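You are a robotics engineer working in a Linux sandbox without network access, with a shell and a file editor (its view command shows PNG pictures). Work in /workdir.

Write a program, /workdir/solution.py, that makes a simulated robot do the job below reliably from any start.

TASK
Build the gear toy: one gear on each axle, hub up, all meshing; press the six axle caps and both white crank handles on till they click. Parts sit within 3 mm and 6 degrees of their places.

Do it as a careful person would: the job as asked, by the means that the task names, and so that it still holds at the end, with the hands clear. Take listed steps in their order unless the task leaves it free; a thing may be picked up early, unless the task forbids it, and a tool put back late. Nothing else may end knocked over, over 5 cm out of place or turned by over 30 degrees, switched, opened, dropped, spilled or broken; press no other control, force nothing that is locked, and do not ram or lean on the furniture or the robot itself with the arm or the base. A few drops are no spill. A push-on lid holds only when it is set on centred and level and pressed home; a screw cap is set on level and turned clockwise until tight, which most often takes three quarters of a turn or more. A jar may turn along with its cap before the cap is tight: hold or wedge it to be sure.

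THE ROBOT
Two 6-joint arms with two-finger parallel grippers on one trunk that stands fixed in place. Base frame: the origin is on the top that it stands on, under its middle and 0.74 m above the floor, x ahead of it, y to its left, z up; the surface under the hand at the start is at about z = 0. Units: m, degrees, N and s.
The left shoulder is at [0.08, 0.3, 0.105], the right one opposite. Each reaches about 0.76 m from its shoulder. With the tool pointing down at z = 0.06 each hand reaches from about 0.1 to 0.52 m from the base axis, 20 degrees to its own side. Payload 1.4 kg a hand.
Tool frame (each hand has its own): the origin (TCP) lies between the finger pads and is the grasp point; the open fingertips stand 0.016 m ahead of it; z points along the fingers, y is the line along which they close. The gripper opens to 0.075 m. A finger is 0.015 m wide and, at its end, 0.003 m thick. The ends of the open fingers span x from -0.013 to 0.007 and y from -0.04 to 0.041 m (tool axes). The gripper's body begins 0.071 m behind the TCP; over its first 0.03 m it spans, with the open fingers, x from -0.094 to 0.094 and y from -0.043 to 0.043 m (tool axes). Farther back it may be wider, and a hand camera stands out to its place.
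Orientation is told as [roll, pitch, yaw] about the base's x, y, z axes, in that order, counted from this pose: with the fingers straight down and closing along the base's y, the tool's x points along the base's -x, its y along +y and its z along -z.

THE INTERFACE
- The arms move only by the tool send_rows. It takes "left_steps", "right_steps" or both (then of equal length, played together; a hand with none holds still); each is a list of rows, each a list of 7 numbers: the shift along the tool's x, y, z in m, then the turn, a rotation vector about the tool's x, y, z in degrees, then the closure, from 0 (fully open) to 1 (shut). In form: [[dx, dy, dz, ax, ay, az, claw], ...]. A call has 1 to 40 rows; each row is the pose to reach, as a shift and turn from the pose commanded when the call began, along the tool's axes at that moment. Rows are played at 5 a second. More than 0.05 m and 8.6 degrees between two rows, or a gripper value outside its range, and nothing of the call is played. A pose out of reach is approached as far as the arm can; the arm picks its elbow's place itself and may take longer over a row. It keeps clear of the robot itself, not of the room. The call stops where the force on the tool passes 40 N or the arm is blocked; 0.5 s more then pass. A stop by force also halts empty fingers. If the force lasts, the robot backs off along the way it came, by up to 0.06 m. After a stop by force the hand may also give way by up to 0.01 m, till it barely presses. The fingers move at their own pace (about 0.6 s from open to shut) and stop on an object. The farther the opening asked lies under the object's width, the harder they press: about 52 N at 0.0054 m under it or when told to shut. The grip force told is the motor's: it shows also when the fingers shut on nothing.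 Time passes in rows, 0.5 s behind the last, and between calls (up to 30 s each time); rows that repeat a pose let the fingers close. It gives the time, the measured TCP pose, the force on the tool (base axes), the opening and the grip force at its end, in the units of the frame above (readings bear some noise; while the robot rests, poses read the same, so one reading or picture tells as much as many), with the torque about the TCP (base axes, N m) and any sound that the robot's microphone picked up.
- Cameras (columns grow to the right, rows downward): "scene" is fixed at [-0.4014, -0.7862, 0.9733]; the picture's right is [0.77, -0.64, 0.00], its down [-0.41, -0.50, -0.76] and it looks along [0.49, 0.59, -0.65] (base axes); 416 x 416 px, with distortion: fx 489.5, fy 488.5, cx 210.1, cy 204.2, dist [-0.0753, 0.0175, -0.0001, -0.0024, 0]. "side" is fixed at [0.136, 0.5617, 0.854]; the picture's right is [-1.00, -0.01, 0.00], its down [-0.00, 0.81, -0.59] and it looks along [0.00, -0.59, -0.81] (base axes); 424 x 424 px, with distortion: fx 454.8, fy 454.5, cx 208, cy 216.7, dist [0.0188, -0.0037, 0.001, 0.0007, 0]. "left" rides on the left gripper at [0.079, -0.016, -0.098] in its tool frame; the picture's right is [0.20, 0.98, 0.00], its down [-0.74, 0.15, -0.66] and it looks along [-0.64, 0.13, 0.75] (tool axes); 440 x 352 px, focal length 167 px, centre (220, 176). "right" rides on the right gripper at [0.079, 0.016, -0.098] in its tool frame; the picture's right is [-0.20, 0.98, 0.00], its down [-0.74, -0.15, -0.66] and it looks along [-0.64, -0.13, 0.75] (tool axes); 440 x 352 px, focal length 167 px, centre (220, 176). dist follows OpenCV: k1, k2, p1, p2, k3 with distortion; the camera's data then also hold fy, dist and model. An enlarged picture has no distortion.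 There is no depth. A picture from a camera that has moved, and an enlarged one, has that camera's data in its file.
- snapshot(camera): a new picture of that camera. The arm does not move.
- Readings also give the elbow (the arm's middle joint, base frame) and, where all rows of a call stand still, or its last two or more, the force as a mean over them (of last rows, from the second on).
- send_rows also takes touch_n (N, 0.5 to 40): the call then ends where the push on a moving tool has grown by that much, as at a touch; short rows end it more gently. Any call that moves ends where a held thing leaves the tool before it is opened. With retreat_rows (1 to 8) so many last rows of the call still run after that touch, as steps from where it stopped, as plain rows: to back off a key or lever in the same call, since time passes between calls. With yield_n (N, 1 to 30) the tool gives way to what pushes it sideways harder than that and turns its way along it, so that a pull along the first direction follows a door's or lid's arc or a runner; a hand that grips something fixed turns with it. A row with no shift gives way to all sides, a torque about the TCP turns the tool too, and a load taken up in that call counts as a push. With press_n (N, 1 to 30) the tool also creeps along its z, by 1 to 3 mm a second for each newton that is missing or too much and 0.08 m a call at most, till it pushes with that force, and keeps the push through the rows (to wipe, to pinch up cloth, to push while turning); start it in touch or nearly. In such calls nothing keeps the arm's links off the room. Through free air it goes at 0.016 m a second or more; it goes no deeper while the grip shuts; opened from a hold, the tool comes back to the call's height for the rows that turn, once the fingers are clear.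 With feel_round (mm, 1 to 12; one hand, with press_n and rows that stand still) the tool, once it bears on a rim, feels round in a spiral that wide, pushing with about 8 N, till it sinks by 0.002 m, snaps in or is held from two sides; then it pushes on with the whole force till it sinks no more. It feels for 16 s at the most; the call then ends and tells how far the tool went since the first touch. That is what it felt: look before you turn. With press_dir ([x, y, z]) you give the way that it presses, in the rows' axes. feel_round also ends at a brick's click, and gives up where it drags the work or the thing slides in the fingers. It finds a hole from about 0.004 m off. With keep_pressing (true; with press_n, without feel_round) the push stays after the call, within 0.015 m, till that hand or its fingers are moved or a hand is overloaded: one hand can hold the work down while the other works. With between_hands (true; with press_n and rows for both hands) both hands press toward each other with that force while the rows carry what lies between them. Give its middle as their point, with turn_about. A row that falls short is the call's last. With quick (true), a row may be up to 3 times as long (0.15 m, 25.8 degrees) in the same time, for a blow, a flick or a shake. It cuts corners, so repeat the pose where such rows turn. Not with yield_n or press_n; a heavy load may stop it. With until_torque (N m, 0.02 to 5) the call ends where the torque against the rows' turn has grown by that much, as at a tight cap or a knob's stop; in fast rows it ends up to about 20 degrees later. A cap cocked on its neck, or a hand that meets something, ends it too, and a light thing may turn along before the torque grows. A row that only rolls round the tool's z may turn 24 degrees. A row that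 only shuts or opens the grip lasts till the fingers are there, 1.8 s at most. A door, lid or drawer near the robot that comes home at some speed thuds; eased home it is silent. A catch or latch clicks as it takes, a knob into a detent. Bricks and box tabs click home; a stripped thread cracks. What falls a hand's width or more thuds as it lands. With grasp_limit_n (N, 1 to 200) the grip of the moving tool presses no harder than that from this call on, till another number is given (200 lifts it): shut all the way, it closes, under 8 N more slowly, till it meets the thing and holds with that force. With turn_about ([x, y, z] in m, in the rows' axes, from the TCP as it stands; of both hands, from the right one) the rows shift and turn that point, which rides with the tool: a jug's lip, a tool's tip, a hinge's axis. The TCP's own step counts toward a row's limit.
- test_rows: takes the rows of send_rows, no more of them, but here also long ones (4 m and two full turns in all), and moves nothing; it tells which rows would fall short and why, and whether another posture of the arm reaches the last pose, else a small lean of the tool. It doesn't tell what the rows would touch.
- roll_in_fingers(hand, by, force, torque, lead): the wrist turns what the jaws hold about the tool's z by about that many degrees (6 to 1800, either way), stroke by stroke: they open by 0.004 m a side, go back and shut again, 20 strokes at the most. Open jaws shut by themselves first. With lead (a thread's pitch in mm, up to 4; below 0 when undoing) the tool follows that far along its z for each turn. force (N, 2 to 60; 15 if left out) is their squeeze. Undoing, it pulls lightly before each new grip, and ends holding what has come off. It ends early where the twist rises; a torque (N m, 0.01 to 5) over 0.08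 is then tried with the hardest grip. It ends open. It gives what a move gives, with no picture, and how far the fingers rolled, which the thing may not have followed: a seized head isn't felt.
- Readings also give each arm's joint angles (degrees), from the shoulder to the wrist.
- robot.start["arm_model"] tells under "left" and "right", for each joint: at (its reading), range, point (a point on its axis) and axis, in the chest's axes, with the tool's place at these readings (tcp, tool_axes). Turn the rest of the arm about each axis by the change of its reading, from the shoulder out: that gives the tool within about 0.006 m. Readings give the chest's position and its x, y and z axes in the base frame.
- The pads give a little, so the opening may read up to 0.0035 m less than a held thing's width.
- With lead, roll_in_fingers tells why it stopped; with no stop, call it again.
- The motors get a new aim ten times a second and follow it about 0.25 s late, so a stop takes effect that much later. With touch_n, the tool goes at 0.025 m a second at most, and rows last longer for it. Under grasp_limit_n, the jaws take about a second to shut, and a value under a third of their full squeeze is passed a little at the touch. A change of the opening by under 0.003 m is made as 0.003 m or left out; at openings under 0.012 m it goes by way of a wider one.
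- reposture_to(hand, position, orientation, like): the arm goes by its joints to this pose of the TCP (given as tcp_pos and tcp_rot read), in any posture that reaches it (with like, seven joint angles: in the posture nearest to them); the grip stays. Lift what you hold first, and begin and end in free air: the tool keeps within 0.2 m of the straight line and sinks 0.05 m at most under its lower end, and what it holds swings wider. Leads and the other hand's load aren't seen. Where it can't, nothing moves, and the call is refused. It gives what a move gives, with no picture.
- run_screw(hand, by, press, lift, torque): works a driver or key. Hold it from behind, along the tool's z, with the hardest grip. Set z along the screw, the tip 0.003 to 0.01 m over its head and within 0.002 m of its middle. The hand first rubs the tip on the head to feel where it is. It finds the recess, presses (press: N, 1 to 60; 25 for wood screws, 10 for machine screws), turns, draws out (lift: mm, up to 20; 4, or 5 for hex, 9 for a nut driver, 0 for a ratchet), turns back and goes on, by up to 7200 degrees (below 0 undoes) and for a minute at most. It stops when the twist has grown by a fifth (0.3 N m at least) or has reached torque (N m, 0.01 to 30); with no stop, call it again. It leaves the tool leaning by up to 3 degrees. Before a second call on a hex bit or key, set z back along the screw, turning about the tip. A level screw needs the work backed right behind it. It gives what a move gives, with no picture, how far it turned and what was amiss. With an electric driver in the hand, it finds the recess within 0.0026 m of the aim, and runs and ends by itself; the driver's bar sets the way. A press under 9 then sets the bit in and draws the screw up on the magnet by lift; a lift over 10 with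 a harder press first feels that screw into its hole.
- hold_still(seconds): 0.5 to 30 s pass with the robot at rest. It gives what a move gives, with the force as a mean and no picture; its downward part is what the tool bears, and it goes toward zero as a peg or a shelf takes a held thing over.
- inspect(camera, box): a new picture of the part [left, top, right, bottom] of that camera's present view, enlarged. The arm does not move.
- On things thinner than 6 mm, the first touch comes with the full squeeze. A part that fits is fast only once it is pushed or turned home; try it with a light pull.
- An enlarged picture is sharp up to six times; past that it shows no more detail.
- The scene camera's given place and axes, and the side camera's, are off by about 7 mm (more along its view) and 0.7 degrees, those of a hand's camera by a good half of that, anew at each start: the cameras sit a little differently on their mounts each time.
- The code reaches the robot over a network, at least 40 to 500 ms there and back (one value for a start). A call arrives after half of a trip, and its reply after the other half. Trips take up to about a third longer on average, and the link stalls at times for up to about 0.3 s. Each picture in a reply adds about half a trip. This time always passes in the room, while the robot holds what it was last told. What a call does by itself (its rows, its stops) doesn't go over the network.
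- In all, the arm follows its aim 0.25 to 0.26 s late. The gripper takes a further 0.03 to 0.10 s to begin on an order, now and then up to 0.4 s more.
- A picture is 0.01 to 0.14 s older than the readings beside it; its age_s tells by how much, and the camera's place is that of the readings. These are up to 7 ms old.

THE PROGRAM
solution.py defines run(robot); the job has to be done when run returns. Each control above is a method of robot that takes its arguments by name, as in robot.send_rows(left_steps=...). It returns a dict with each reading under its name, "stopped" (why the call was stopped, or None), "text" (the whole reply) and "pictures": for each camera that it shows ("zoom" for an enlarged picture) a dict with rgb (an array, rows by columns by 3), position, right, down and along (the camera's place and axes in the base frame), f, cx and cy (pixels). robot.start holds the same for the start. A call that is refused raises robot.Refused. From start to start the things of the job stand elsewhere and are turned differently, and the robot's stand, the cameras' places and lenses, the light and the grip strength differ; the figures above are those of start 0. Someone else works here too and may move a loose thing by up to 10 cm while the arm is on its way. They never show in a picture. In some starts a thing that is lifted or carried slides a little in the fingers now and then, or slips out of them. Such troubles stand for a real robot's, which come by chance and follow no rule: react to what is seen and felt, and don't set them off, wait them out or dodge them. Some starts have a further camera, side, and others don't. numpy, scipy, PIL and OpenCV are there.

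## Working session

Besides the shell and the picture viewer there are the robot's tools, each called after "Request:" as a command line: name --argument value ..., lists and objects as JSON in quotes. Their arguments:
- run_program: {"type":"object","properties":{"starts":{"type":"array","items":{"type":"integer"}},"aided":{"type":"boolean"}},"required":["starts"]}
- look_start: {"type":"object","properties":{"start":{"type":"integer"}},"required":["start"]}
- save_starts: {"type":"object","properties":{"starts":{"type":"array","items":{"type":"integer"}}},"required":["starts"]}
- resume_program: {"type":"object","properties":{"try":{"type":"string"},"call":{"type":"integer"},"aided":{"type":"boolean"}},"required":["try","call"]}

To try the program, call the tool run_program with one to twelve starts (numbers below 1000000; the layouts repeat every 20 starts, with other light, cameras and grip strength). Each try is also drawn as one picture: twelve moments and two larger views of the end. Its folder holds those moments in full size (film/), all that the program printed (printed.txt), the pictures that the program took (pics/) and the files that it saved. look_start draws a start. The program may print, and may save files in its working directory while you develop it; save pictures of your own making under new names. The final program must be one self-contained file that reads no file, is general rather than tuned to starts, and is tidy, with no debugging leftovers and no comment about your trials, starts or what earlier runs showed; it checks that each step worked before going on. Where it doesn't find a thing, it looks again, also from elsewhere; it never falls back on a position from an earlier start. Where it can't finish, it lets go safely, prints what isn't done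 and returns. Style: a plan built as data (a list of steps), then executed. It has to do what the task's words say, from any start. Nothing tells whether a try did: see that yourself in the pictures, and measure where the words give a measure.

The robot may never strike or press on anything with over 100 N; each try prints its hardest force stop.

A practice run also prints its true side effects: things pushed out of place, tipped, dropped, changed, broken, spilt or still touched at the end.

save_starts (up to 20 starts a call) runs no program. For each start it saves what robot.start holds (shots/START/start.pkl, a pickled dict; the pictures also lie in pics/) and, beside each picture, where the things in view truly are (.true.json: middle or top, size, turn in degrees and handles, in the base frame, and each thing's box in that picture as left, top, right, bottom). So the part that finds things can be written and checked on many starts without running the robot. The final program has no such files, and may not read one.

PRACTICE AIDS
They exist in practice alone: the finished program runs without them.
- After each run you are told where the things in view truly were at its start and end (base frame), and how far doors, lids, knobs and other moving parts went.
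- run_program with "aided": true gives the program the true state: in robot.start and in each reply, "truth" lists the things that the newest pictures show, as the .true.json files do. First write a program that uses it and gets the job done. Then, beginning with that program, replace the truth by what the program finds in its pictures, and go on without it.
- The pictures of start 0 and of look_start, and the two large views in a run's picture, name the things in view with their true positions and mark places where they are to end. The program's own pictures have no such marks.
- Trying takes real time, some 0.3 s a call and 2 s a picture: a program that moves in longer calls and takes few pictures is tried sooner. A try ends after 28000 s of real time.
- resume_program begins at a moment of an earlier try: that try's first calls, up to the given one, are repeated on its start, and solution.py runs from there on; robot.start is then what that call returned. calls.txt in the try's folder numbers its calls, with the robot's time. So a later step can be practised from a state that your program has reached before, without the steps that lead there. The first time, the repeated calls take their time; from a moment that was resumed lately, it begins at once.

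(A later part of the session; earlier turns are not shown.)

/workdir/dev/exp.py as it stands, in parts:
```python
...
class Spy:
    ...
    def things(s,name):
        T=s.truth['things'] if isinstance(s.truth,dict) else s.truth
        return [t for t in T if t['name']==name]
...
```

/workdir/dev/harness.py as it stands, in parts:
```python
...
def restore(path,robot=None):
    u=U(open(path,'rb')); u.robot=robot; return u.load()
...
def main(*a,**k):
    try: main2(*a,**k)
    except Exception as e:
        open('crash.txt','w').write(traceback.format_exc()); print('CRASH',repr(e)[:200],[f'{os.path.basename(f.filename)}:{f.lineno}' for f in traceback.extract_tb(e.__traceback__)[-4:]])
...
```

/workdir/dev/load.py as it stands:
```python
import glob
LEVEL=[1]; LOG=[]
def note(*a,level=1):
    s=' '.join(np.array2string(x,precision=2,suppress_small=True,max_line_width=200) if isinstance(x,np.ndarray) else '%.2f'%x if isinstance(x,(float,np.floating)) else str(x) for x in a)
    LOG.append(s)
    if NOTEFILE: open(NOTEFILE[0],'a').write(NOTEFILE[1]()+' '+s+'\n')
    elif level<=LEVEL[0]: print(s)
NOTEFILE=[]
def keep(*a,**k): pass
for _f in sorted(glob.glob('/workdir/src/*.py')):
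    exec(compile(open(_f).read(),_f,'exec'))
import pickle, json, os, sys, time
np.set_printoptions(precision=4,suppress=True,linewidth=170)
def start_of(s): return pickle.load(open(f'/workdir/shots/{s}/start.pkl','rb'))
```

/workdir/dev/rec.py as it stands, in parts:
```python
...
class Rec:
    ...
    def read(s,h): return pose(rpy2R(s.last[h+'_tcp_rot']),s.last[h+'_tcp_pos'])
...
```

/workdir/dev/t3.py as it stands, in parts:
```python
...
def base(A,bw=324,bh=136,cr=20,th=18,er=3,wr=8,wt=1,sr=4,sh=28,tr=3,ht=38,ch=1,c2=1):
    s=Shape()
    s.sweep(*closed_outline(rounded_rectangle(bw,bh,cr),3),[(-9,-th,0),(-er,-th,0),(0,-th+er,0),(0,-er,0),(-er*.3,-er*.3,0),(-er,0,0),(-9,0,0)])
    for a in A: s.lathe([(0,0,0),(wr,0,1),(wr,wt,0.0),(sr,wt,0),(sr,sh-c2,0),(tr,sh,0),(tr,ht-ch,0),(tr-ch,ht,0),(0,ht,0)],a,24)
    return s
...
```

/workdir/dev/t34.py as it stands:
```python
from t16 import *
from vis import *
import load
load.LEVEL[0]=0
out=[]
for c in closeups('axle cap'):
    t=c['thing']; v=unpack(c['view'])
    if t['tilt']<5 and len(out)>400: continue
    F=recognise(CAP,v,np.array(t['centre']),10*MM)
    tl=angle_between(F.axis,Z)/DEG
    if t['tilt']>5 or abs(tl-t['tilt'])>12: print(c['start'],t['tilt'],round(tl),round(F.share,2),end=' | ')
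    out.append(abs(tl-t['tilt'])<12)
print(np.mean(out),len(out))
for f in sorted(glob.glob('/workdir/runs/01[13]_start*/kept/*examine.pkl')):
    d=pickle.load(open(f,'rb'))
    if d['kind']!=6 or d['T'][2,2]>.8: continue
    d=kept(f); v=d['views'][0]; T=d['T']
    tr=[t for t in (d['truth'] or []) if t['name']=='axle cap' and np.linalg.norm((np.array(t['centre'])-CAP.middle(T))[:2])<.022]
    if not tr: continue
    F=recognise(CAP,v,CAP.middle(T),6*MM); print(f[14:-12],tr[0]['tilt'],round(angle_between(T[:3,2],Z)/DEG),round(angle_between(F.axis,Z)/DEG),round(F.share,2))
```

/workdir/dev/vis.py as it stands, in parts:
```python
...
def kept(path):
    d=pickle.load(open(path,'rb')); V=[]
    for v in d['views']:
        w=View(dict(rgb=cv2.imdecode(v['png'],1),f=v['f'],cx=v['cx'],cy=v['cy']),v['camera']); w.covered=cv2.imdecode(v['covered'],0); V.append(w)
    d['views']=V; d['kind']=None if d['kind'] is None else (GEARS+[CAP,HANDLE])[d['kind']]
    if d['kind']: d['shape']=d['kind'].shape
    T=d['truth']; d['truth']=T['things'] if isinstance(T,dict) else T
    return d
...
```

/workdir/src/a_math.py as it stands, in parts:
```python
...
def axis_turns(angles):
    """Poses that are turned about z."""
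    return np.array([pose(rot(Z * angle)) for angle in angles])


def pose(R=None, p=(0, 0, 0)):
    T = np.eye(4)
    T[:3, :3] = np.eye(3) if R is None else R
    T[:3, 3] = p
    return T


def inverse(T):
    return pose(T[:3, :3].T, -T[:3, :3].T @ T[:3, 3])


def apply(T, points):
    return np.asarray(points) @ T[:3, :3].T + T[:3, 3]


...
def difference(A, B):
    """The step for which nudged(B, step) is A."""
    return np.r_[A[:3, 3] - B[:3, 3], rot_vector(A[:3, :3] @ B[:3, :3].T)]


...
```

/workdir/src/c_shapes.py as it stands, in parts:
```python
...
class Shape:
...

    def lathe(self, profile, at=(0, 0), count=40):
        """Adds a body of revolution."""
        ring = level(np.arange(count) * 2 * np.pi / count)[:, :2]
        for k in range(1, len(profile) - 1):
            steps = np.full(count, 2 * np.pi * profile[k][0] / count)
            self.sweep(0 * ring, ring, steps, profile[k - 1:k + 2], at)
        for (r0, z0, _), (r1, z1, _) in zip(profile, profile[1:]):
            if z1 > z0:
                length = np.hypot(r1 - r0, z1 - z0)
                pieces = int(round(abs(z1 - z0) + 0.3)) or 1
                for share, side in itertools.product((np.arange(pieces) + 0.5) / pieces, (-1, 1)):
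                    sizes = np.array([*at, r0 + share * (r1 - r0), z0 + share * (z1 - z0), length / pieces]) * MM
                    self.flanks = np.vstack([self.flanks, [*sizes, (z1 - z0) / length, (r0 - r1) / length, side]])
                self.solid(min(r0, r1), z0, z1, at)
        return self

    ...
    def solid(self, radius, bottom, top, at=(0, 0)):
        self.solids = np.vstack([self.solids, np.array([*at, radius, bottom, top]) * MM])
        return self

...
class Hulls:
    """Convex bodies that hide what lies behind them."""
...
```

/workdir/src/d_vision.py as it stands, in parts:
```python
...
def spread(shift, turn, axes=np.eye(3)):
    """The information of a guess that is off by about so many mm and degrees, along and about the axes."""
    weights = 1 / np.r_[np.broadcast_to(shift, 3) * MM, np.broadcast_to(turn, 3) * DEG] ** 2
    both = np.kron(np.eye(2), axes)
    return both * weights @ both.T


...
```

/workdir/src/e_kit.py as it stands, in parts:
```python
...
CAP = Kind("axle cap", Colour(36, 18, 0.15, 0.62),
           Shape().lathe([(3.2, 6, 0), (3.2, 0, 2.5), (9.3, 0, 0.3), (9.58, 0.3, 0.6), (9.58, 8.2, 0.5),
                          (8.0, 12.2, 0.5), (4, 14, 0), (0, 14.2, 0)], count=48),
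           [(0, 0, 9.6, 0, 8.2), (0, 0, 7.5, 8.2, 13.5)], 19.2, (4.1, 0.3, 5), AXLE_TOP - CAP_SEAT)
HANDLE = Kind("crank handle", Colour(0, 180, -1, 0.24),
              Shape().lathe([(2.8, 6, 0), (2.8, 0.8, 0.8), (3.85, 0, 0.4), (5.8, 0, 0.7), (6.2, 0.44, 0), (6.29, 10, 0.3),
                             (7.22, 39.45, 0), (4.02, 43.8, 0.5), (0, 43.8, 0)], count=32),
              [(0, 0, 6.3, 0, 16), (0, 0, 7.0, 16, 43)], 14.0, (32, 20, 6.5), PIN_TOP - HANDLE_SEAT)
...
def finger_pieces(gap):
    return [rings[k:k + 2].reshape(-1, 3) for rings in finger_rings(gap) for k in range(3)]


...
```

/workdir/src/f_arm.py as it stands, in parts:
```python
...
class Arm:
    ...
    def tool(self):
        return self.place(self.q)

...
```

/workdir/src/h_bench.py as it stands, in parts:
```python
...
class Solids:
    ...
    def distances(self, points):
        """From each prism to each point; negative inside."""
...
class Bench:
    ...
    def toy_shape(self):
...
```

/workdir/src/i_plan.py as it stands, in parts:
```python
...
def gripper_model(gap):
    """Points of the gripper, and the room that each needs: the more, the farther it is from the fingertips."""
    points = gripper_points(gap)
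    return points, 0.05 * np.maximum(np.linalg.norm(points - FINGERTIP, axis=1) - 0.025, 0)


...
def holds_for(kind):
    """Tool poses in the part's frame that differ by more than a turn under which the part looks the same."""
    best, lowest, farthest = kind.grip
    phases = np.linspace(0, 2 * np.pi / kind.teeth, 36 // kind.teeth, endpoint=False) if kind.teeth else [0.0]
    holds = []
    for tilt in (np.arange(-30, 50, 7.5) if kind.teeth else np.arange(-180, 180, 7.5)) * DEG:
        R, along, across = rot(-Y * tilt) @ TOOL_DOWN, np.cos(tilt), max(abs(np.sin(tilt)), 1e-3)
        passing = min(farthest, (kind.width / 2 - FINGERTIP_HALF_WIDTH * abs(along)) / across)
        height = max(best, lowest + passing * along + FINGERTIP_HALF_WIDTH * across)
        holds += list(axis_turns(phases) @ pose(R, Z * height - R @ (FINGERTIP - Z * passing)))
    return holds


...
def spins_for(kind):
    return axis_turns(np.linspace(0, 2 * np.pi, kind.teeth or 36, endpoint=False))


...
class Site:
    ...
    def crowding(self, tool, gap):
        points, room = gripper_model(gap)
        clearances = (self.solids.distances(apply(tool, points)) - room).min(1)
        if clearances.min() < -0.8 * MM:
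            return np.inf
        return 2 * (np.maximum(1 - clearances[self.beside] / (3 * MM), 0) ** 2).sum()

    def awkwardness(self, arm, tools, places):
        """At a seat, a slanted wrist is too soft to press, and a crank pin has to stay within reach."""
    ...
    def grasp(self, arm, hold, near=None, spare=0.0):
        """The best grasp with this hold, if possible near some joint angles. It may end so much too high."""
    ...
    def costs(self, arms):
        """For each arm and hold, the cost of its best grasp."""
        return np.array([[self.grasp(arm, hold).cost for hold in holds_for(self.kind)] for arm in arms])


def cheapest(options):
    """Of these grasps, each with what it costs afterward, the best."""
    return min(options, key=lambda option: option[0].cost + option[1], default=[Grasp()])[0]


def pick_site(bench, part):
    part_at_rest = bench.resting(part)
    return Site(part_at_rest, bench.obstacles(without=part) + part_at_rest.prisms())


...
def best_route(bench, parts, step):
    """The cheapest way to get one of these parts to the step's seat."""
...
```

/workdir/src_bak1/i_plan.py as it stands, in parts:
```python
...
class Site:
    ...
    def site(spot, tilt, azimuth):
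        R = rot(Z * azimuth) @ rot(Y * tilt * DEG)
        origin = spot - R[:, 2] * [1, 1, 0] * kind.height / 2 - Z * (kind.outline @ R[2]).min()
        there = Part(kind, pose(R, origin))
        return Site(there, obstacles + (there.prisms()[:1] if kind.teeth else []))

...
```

```bash
cd /workdir && python - <<'E'
def sub(path, old, new):
    s=open(path).read(); assert s.count(old)==1,(path,old[:50]); open(path,'w').write(s.replace(old,new))
sub('src/c_shapes.py','''count=40):
        """Adds a body of revolution."""''','''count=40, mouth=0.0):
        """Adds a body of revolution. Up to the depth of its hole's mouth it hides nothing."""''')
sub('src/c_shapes.py','''                self.solid(min(r0, r1), z0, z1, at)
''','''            if z1 > max(z0, mouth):
                self.solid(min(r0, r1), max(z0, mouth), z1, at)
''')
sub('src/e_kit.py','[(3.2, 6, 0), (3.2, 0, 2.5), (9.3','[(3.1, 6, 0), (3.1, 0.8, 2), (3.9, 0, 0.2), (9.3')
sub('src/e_kit.py','count=48)','count=48, mouth=0.85)')
E
cd dev; python t34.py | head -1; cat > t36.py <<'E'
from vis import *
import harness
for run,lo,hi in (('013_start6',398,423),('013_start3',299,327),('013_start13',445,466)):
    sc=harness.restore(sorted(glob.glob(f'/workdir/runs/{run}/ck/*'))[-1]); b=sc.bench
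    b.mounted={k:v for k,v in b.mounted.items() if k.kind is not HANDLE}
    first=None
    for f in sorted(glob.glob(f'/workdir/runs/{run}/kept/*load.pkl')):
        n=int(os.path.basename(f)[:4])
        if not lo<=n<=hi: continue
        d=kept(f); tool,gap,ld=[a for a in d['arms'] if a[2] is not None][0]
        if first is None: first=inverse(tool)@d['T']
        nb=glob.glob(f'/workdir/runs/{run}/kept/%04d_base.pkl'%(n+1))
        if nb: b.base=pickle.load(open(nb[0],'rb'))['T']
        oth=[(Hulls(finger_pieces(gap)),tool),(b.toy_shape(),b.base)]
        F=fit(HANDLE.shape,tool@first,d['views'],spread((1,.5,1),(1,2,1),tool[:3,:3]),(14,9,6,4,3),oth)
        print(run,n,round(F.share,2),round(F.support),(difference(inverse(tool)@F.pose,first)/[MM,MM,MM,DEG,DEG,DEG]).round(1))
E
python t36.py
```

```text
5 180 179 0.55 | 12 180 179 0.59 | 12 180 179 0.64 | 14 40 39 0.76 | 14 40 40 0.73 | 15 113 110 0.55 | 15 113 112 0.64 | 15 180 179 0.52 | 15 180 180 0.67 | 1.0 49
013_start6 399 0.86 70 [ 0.   0.  -0.  -0.   0.1  0. ]
013_start6 403 0.69 51 [-0.5 -0.2  0.8  0.1 -0.  -0.2]
013_start6 406 0.84 28 [-0.5 -0.3  0.4  0.1  1.4 -0.2]
013_start6 409 0.73 18 [-0.1 -0.3  0.1  0.2  1.1 -0.3]
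013_start6 412 0.76 17 [-0.1 -0.1  0.1  0.   0.9 -0.1]
013_start6 417 0.77 17 [-0.2 -0.1  0.1  0.1  0.9 -0.1]
013_start6 421 0.74 29 [-0.2 -0.1  0.   0.   1.1 -0. ]
013_start3 300 0.88 61 [-0.1  0.1 -0.4 -0.2  2.4  0.4]
013_start3 303 0.81 55 [-0.3 -0.1 -0.1 -0.1  1.9  0.1]
013_start3 306 0.73 16 [ 0.1 -0.  -0.1  0.1  0.2 -0.2]
013_start3 311 0.76 17 [-0.2 -0.2  0.1  0.1  0.9 -0.1]
013_start3 316 0.74 16 [ 0.9 -0.1 -0.7  0.4 -1.3 -0.7]
013_start3 321 0.82 13 [-0.1 -0.1  0.   0.   0.8 -0.1]
013_start3 324 0.78 12 [ 1.   0.1 -0.8  0.3 -1.5 -0.5]
013_start13 447 0.85 70 [-0. -0.  0. -0.  0.  0.]
013_start13 450 0.79 65 [-0.2 -0.2  0.5  0.1  0.2 -0. ]
013_start13 453 0.74 60 [-0.2 -0.2  0.5  0.1  0.3 -0. ]
013_start13 457 0.74 60 [-0.3 -0.2  0.7  0.2  0.4 -0. ]
013_start13 462 0.72 58 [-0.2 -0.2  0.5  0.2  0.3 -0. ]
```

```bash
cd /workdir && sed -i 's/(3.1, 6, 0), (3.1, 0.8, 2), (3.9, 0, 0.2)/(3.3, 6, 0), (3.3, 0.6, 2), (3.9, 0, 0.2)/; s/mouth=0.85/mouth=0.65/' src/e_kit.py; cd dev; python t34.py | head -1
cat > /workdir/solution.py <<'E'
import sys; sys.path.insert(0,'/workdir/dev')
from harness import *
def run(robot): main(robot)
E
cat > t37.py <<'E'
from vis import *
import harness,load
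load.LEVEL[0]=1
for s in (7,6,10,3,1,13):
    sc=harness.restore(sorted(glob.glob(f'/workdir/runs/013_start{s}/ck/*step12.pkl'))[-1]); b=sc.bench
    t0=time.process_time(); step=PLAN[12]
    r=best_route(b,[p for p in b.loose if p.kind is HANDLE],step); k=np.argmin(pick_site(b,r.part).costs([r.arm])[0]+r.onward)
    h=holds_for(HANDLE)[k]; g=cheapest([(site.grasp(r.arm,h),c) for site,c in r.stops])
    print('  ',s,r.arm.name,h[:3,2].round(2),g.site.seat,g.site.pose[:3,3].round(3),g.site.pose[:3,2].round(2),g.tool[:3,2].round(2),round(g.cost,1),'cpu %.1f'%(time.process_time()-t0))
E
python t37.py
```

```text
5 180 179 0.68 | 12 180 179 0.7 | 12 180 179 0.73 | 14 40 39 0.76 | 14 40 40 0.73 | 15 113 109 0.52 | 15 113 112 0.64 | 15 180 179 0.67 | 15 180 179 0.71 | 1.0 49
route crank handle at axle 3 [12.05   inf] direct [inf inf] from [528.84 210.23   3.82] [ 0.1  -0.99  0.03]
   7 left [0.99 0.   0.13] False [0.189 0.273 0.016] [0.71 0.71 0.02] [ 0.1   0.1  -0.99] 0.1 cpu 3.4
route crank handle at axle 3 [ inf 8.54] direct [ inf 33.7] from [515.36  40.58  14.59] [-0.35 -0.94  0.03]
   6 right [-0.79  0.   -0.61] False [ 0.156 -0.204  0.   ] [0. 0. 1.] [ 0.69 -0.4  -0.61] 3.0 cpu 3.6
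route crank handle at axle 3 [7.99  inf] direct [27.44   inf] from [460.01 180.29  10.66] [-0.68 -0.71  0.18]
   10 left [ 0.79  0.   -0.61] False [0.384 0.276 0.009] [0. 0. 1.] [ 0.78 -0.14 -0.61] 1.8 cpu 4.0
route crank handle at axle 3 [14.85  9.02] direct [  inf 33.88] from [501.74 -31.4   14.67] [-0.06 -1.    0.02]
   3 right [ 0.87  0.   -0.5 ] False [0.264 0.036 0.009] [0. 0. 1.] [ 0.56  0.66 -0.5 ] 2.4 cpu 3.6
route crank handle at axle 3 [12.42  8.56] direct [  inf 20.19] from [476.65  60.2   14.03] [ 0.26 -0.97  0.01]
   1 right [ 0.79  0.   -0.61] False [0.132 0.108 0.   ] [0. 0. 1.] [ 0.14  0.78 -0.61] 1.8 cpu 3.5
route crank handle at axle 3 [inf inf] direct [inf inf] from [ 485.66 -118.82   16.48] [-0.48 -0.88  0.03]Traceback (most recent call last):
  File "/workdir/dev/t37.py", line 7, in <module>
    r=best_route(b,[p for p in b.loose if p.kind is HANDLE],step); k=np.argmin(pick_site(b,r.part).costs([r.arm])[0]+r.onward)
  File "/workdir/src/i_plan.py", line 196, in best_route
    raise Trouble(f"no grasp gets the {step.kind.name} to its place")
load.Trouble: no grasp gets the crank handle to its place
```

```bash
cd /workdir/dev; cat > t38.py <<'E'
from vis import *
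import harness,load
sc=harness.restore(sorted(glob.glob(f'/workdir/runs/013_start13/ck/*step12.pkl'))[-1]); b=sc.bench
print(b.base[:3,3],b.mat[:3,3])
for p in b.loose:
    if p.kind is HANDLE:
        site=pick_site(b,p); c=site.costs(b.arms); print(p.middle,p.pose[:3,2],site.pose[:3,3],c.min(1))
        a=b.arms[1]
        for h in holds_for(HANDLE):
            places=site.pose@spins_for(HANDLE); tools=places@h; k=site.awkwardness(a,tools,places)
            if np.isfinite(k.min()):
                o=[]
                for i in np.argsort(k)[:36]:
                    if np.isfinite(k[i]):
                        pts,room=gripper_model(HANDLE.width+4.5*MM); cl=(site.solids.distances(apply(tools[i],pts))-room).min(1); o.append((round(k[i],1).item(),round(float(cl.min()/MM),1),int(cl.argmin())))
                print('  ',h[:3,2].round(2),sorted(o,key=lambda x:-x[1])[:3])
E
python t38.py
```

```text
[ 0.3998 -0.0978  0.0299] [ 0.3769 -0.0957  0.009 ]
[ 0.4857 -0.1188  0.0165] [-0.4801 -0.8766  0.0323] [ 0.496  -0.1     0.0153] [inf inf]
   [-0.92  0.    0.38] [(2.2, -20.9, 2), (2.2, -29.6, 2)]
   [-0.97  0.    0.26] [(1.1, -6.7, 2), (1.0, -10.0, 2), (1.2, -19.9, 2)]
   [-0.99  0.    0.13] [(0.5, -5.3, 2), (0.5, -7.6, 2), (0.6, -9.6, 2)]
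   [-1.  0. -0.] [(0.2, -4.3, 2), (0.2, -5.7, 2), (0.3, -8.2, 2)]
   [-0.99  0.   -0.13] [(0.2, -3.0, 2), (0.1, -4.9, 2), (0.1, -6.2, 2)]
   [-0.97  0.   -0.26] [(0.4, -2.1, 2), (0.2, -3.5, 2), (0.1, -5.4, 2)]
   [-0.92  0.   -0.38] [(0.4, -2.8, 2), (0.9, -3.3, 1), (0.3, -4.1, 2)]
   [-0.87  0.   -0.5 ] [(0.9, -3.3, 1), (0.7, -3.4, 2), (0.6, -4.6, 2)]
   [-0.79  0.   -0.61] [(1.1, -4.0, 2), (1.2, -5.1, 2), (1.0, -5.7, 2)]
   [-0.71  0.   -0.71] [(1.6, -15.0, 2), (1.8, -15.0, 2), (1.9, -15.0, 2)]
   [-0.61  0.   -0.79] [(2.5, -25.2, 2), (2.4, -26.2, 2), (2.7, -26.4, 2)]
   [-0.5   0.   -0.87] [(3.1, -37.4, 2), (2.8, -37.7, 2), (2.5, -38.6, 1)]
   [-0.38  0.   -0.92] [(3.6, -46.9, 2), (3.5, -49.4, 1), (3.7, -49.4, 1)]
   [ 0.79  0.   -0.61] [(2.4, -50.6, 2)]
[ 0.2347 -0.4133  0.0036] [ 0.0112 -0.9724  0.233 ] [ 0.2344 -0.3924 -0.0015] [inf inf]
   [-0.61  0.    0.79] [(5.1, -60.2, 1)]
   [-0.71  0.    0.71] [(4.3, -44.5, 0), (4.2, -45.2, 1), (4.6, -52.3, 0)]
   [-0.79  0.    0.61] [(3.5, -29.2, 0), (3.4, -29.7, 1), (3.9, -37.8, 0)]
   [-0.87  0.    0.5 ] [(2.8, -13.7, 0), (2.6, -14.0, 1), (2.6, -22.7, 1)]
   [-0.92  0.    0.38] [(2.1, -8.8, 1), (2.6, -10.1, 1), (2.0, -10.4, 1)]
   [-0.97  0.    0.26] [(1.6, -8.9, 1), (1.9, -10.1, 1), (1.5, -10.6, 1)]
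   [-0.99  0.    0.13] [(1.2, -9.1, 1), (1.4, -10.1, 1), (1.1, -10.8, 1)]
   [-1.  0. -0.] [(1.1, -8.8, 1), (1.6, -10.2, 1), (0.9, -10.5, 1)]
   [-0.99  0.   -0.13] [(1.0, -9.6, 1), (0.8, -11.6, 1), (0.7, -13.3, 1)]
   [-0.97  0.   -0.26] [(0.9, -10.7, 1), (0.7, -12.4, 1), (0.8, -13.7, 1)]
   [-0.92  0.   -0.38] [(1.4, -10.9, 1), (0.9, -12.6, 1), (1.0, -13.9, 1)]
   [-0.87  0.   -0.5 ] [(1.3, -12.7, 1)]
   [ 0.5   0.   -0.87] [(3.0, -10.6, 0), (2.8, -18.5, 0), (2.7, -24.9, 0)]
   [ 0.61  0.   -0.79] [(1.9, -8.7, 1), (2.0, -9.3, 1), (1.9, -10.2, 1)]
   [ 0.71  0.   -0.71] [(1.3, -8.7, 1), (1.3, -9.1, 1), (1.3, -10.2, 1)]
   [ 0.79  0.   -0.61] [(0.8, -8.7, 1), (0.8, -9.0, 1), (0.9, -10.2, 1)]
   [ 0.87  0.   -0.5 ] [(0.5, -8.7, 1), (0.5, -8.8, 1), (0.5, -10.2, 1)]
   [ 0.92  0.   -0.38] [(0.3, -8.7, 1), (0.3, -8.7, 1), (0.3, -10.2, 1)]
   [ 0.97  0.   -0.26] [(0.1, -8.5, 1), (0.1, -8.7, 1), (0.2, -10.3, 1)]
   [ 0.99  0.   -0.13] [(0.1, -8.7, 1), (0.1, -9.9, 1), (0.1, -10.3, 1)]
   [ 1.  0. -0.] [(0.2, -9.1, 1), (0.2, -10.1, 1), (0.2, -10.8, 1)]
   [0.99 0.   0.13] [(0.4, -9.4, 1), (0.4, -10.2, 1), (0.5, -11.1, 1)]
   [0.97 0.   0.26] [(0.7, -9.2, 1), (0.7, -10.2, 1), (0.8, -10.9, 1)]
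   [0.92 0.   0.38] [(1.2, -9.1, 1), (1.3, -10.2, 1), (1.3, -10.7, 1)]
   [0.87 0.   0.5 ] [(1.9, -8.9, 1), (2.1, -10.2, 1), (1.9, -10.6, 1)]
   [0.79 0.   0.61] [(2.7, -20.1, 1), (2.7, -22.5, 1), (3.0, -24.5, 0)]
   [0.71 0.   0.71] [(3.7, -35.5, 0), (3.6, -39.4, 1), (4.1, -40.4, 0)]
   [0.61 0.   0.79] [(4.8, -49.8, 1)]
```

```bash
cd /workdir && python - <<'E'
def sub(path, old, new):
    s=open(path).read(); assert s.count(old)==1,(path,old[:50]); open(path,'w').write(s.replace(old,new))
p='src/i_plan.py'
sub(p,'''        holds += list(axis_turns(phases) @ pose(R, Z * height - R @ (FINGERTIP - Z * passing)))
''','''        for level_of_pads in (height, 14 * MM) if kind is HANDLE and across > 0.85 else (height,):
            holds += list(axis_turns(phases) @ pose(R, Z * level_of_pads - R @ (FINGERTIP - Z * passing)))
''')
sub(p,'''        points, room = gripper_model(gap)
        clearances = (self.solids.distances(apply(tool, points)) - room).min(1)
        if clearances.min() < -0.8 * MM:
            return np.inf
        return 2 * (np.maximum(1 - clearances[self.beside] / (3 * MM), 0) ** 2).sum()
''','''        """The cost of coming close to things. As a last resort a finger may nudge what stands beside the part."""
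        points, room = gripper_model(gap)
        clearances = (self.solids.distances(apply(tool, points)) - room).min(1)
        if (clearances < np.where(self.beside, -4 * MM, -0.8 * MM)).any():
            return np.inf
        return 2 * (np.maximum(1 - clearances[self.beside] / (3 * MM), 0) ** 2).sum() + 8 * (clearances.min() < -0.8 * MM)
''')
E
cd dev; python t37.py
```

```text
route crank handle at axle 3 [12.05   inf] direct [inf inf] from [528.84 210.23   3.82] [ 0.1  -0.99  0.03]
   7 left [0.99 0.   0.13] False [0.189 0.273 0.016] [0.71 0.71 0.02] [ 0.1   0.1  -0.99] 0.1 cpu 4.8
route crank handle at axle 3 [ inf 8.54] direct [ inf 33.7] from [515.36  40.58  14.59] [-0.35 -0.94  0.03]
   6 right [-0.79  0.   -0.61] False [ 0.156 -0.204  0.   ] [0. 0. 1.] [ 0.69 -0.4  -0.61] 3.0 cpu 4.8
route crank handle at axle 3 [ 7.99 33.89] direct [27.44 44.59] from [460.01 180.29  10.66] [-0.68 -0.71  0.18]
   10 left [ 0.79  0.   -0.61] False [0.384 0.276 0.009] [0. 0. 1.] [ 0.78 -0.14 -0.61] 1.8 cpu 4.6
route crank handle at axle 3 [12.49 12.23] direct [inf inf] from [535.81  -9.4   12.07] [-0.99  0.16  0.03]
   3 right [-0.97  0.   -0.26] False [0.168 0.201 0.007] [-0.   -1.    0.02] [-0.    0.24 -0.97] 0.2 cpu 4.6
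route crank handle at axle 3 [12.42  8.56] direct [  inf 20.19] from [476.65  60.2   14.03] [ 0.26 -0.97  0.01]
   1 right [ 0.79  0.   -0.61] False [0.132 0.108 0.   ] [0. 0. 1.] [ 0.14  0.78 -0.61] 1.8 cpu 4.8
route crank handle at axle 3 [  inf 12.38] direct [inf inf] from [ 485.66 -118.82   16.48] [-0.48 -0.88  0.03]
   13 right [-0.99  0.   -0.13] False [ 0.183 -0.243  0.007] [-0.71  0.71  0.02] [ 0.08 -0.08 -0.99] 0.2 cpu 4.7
```

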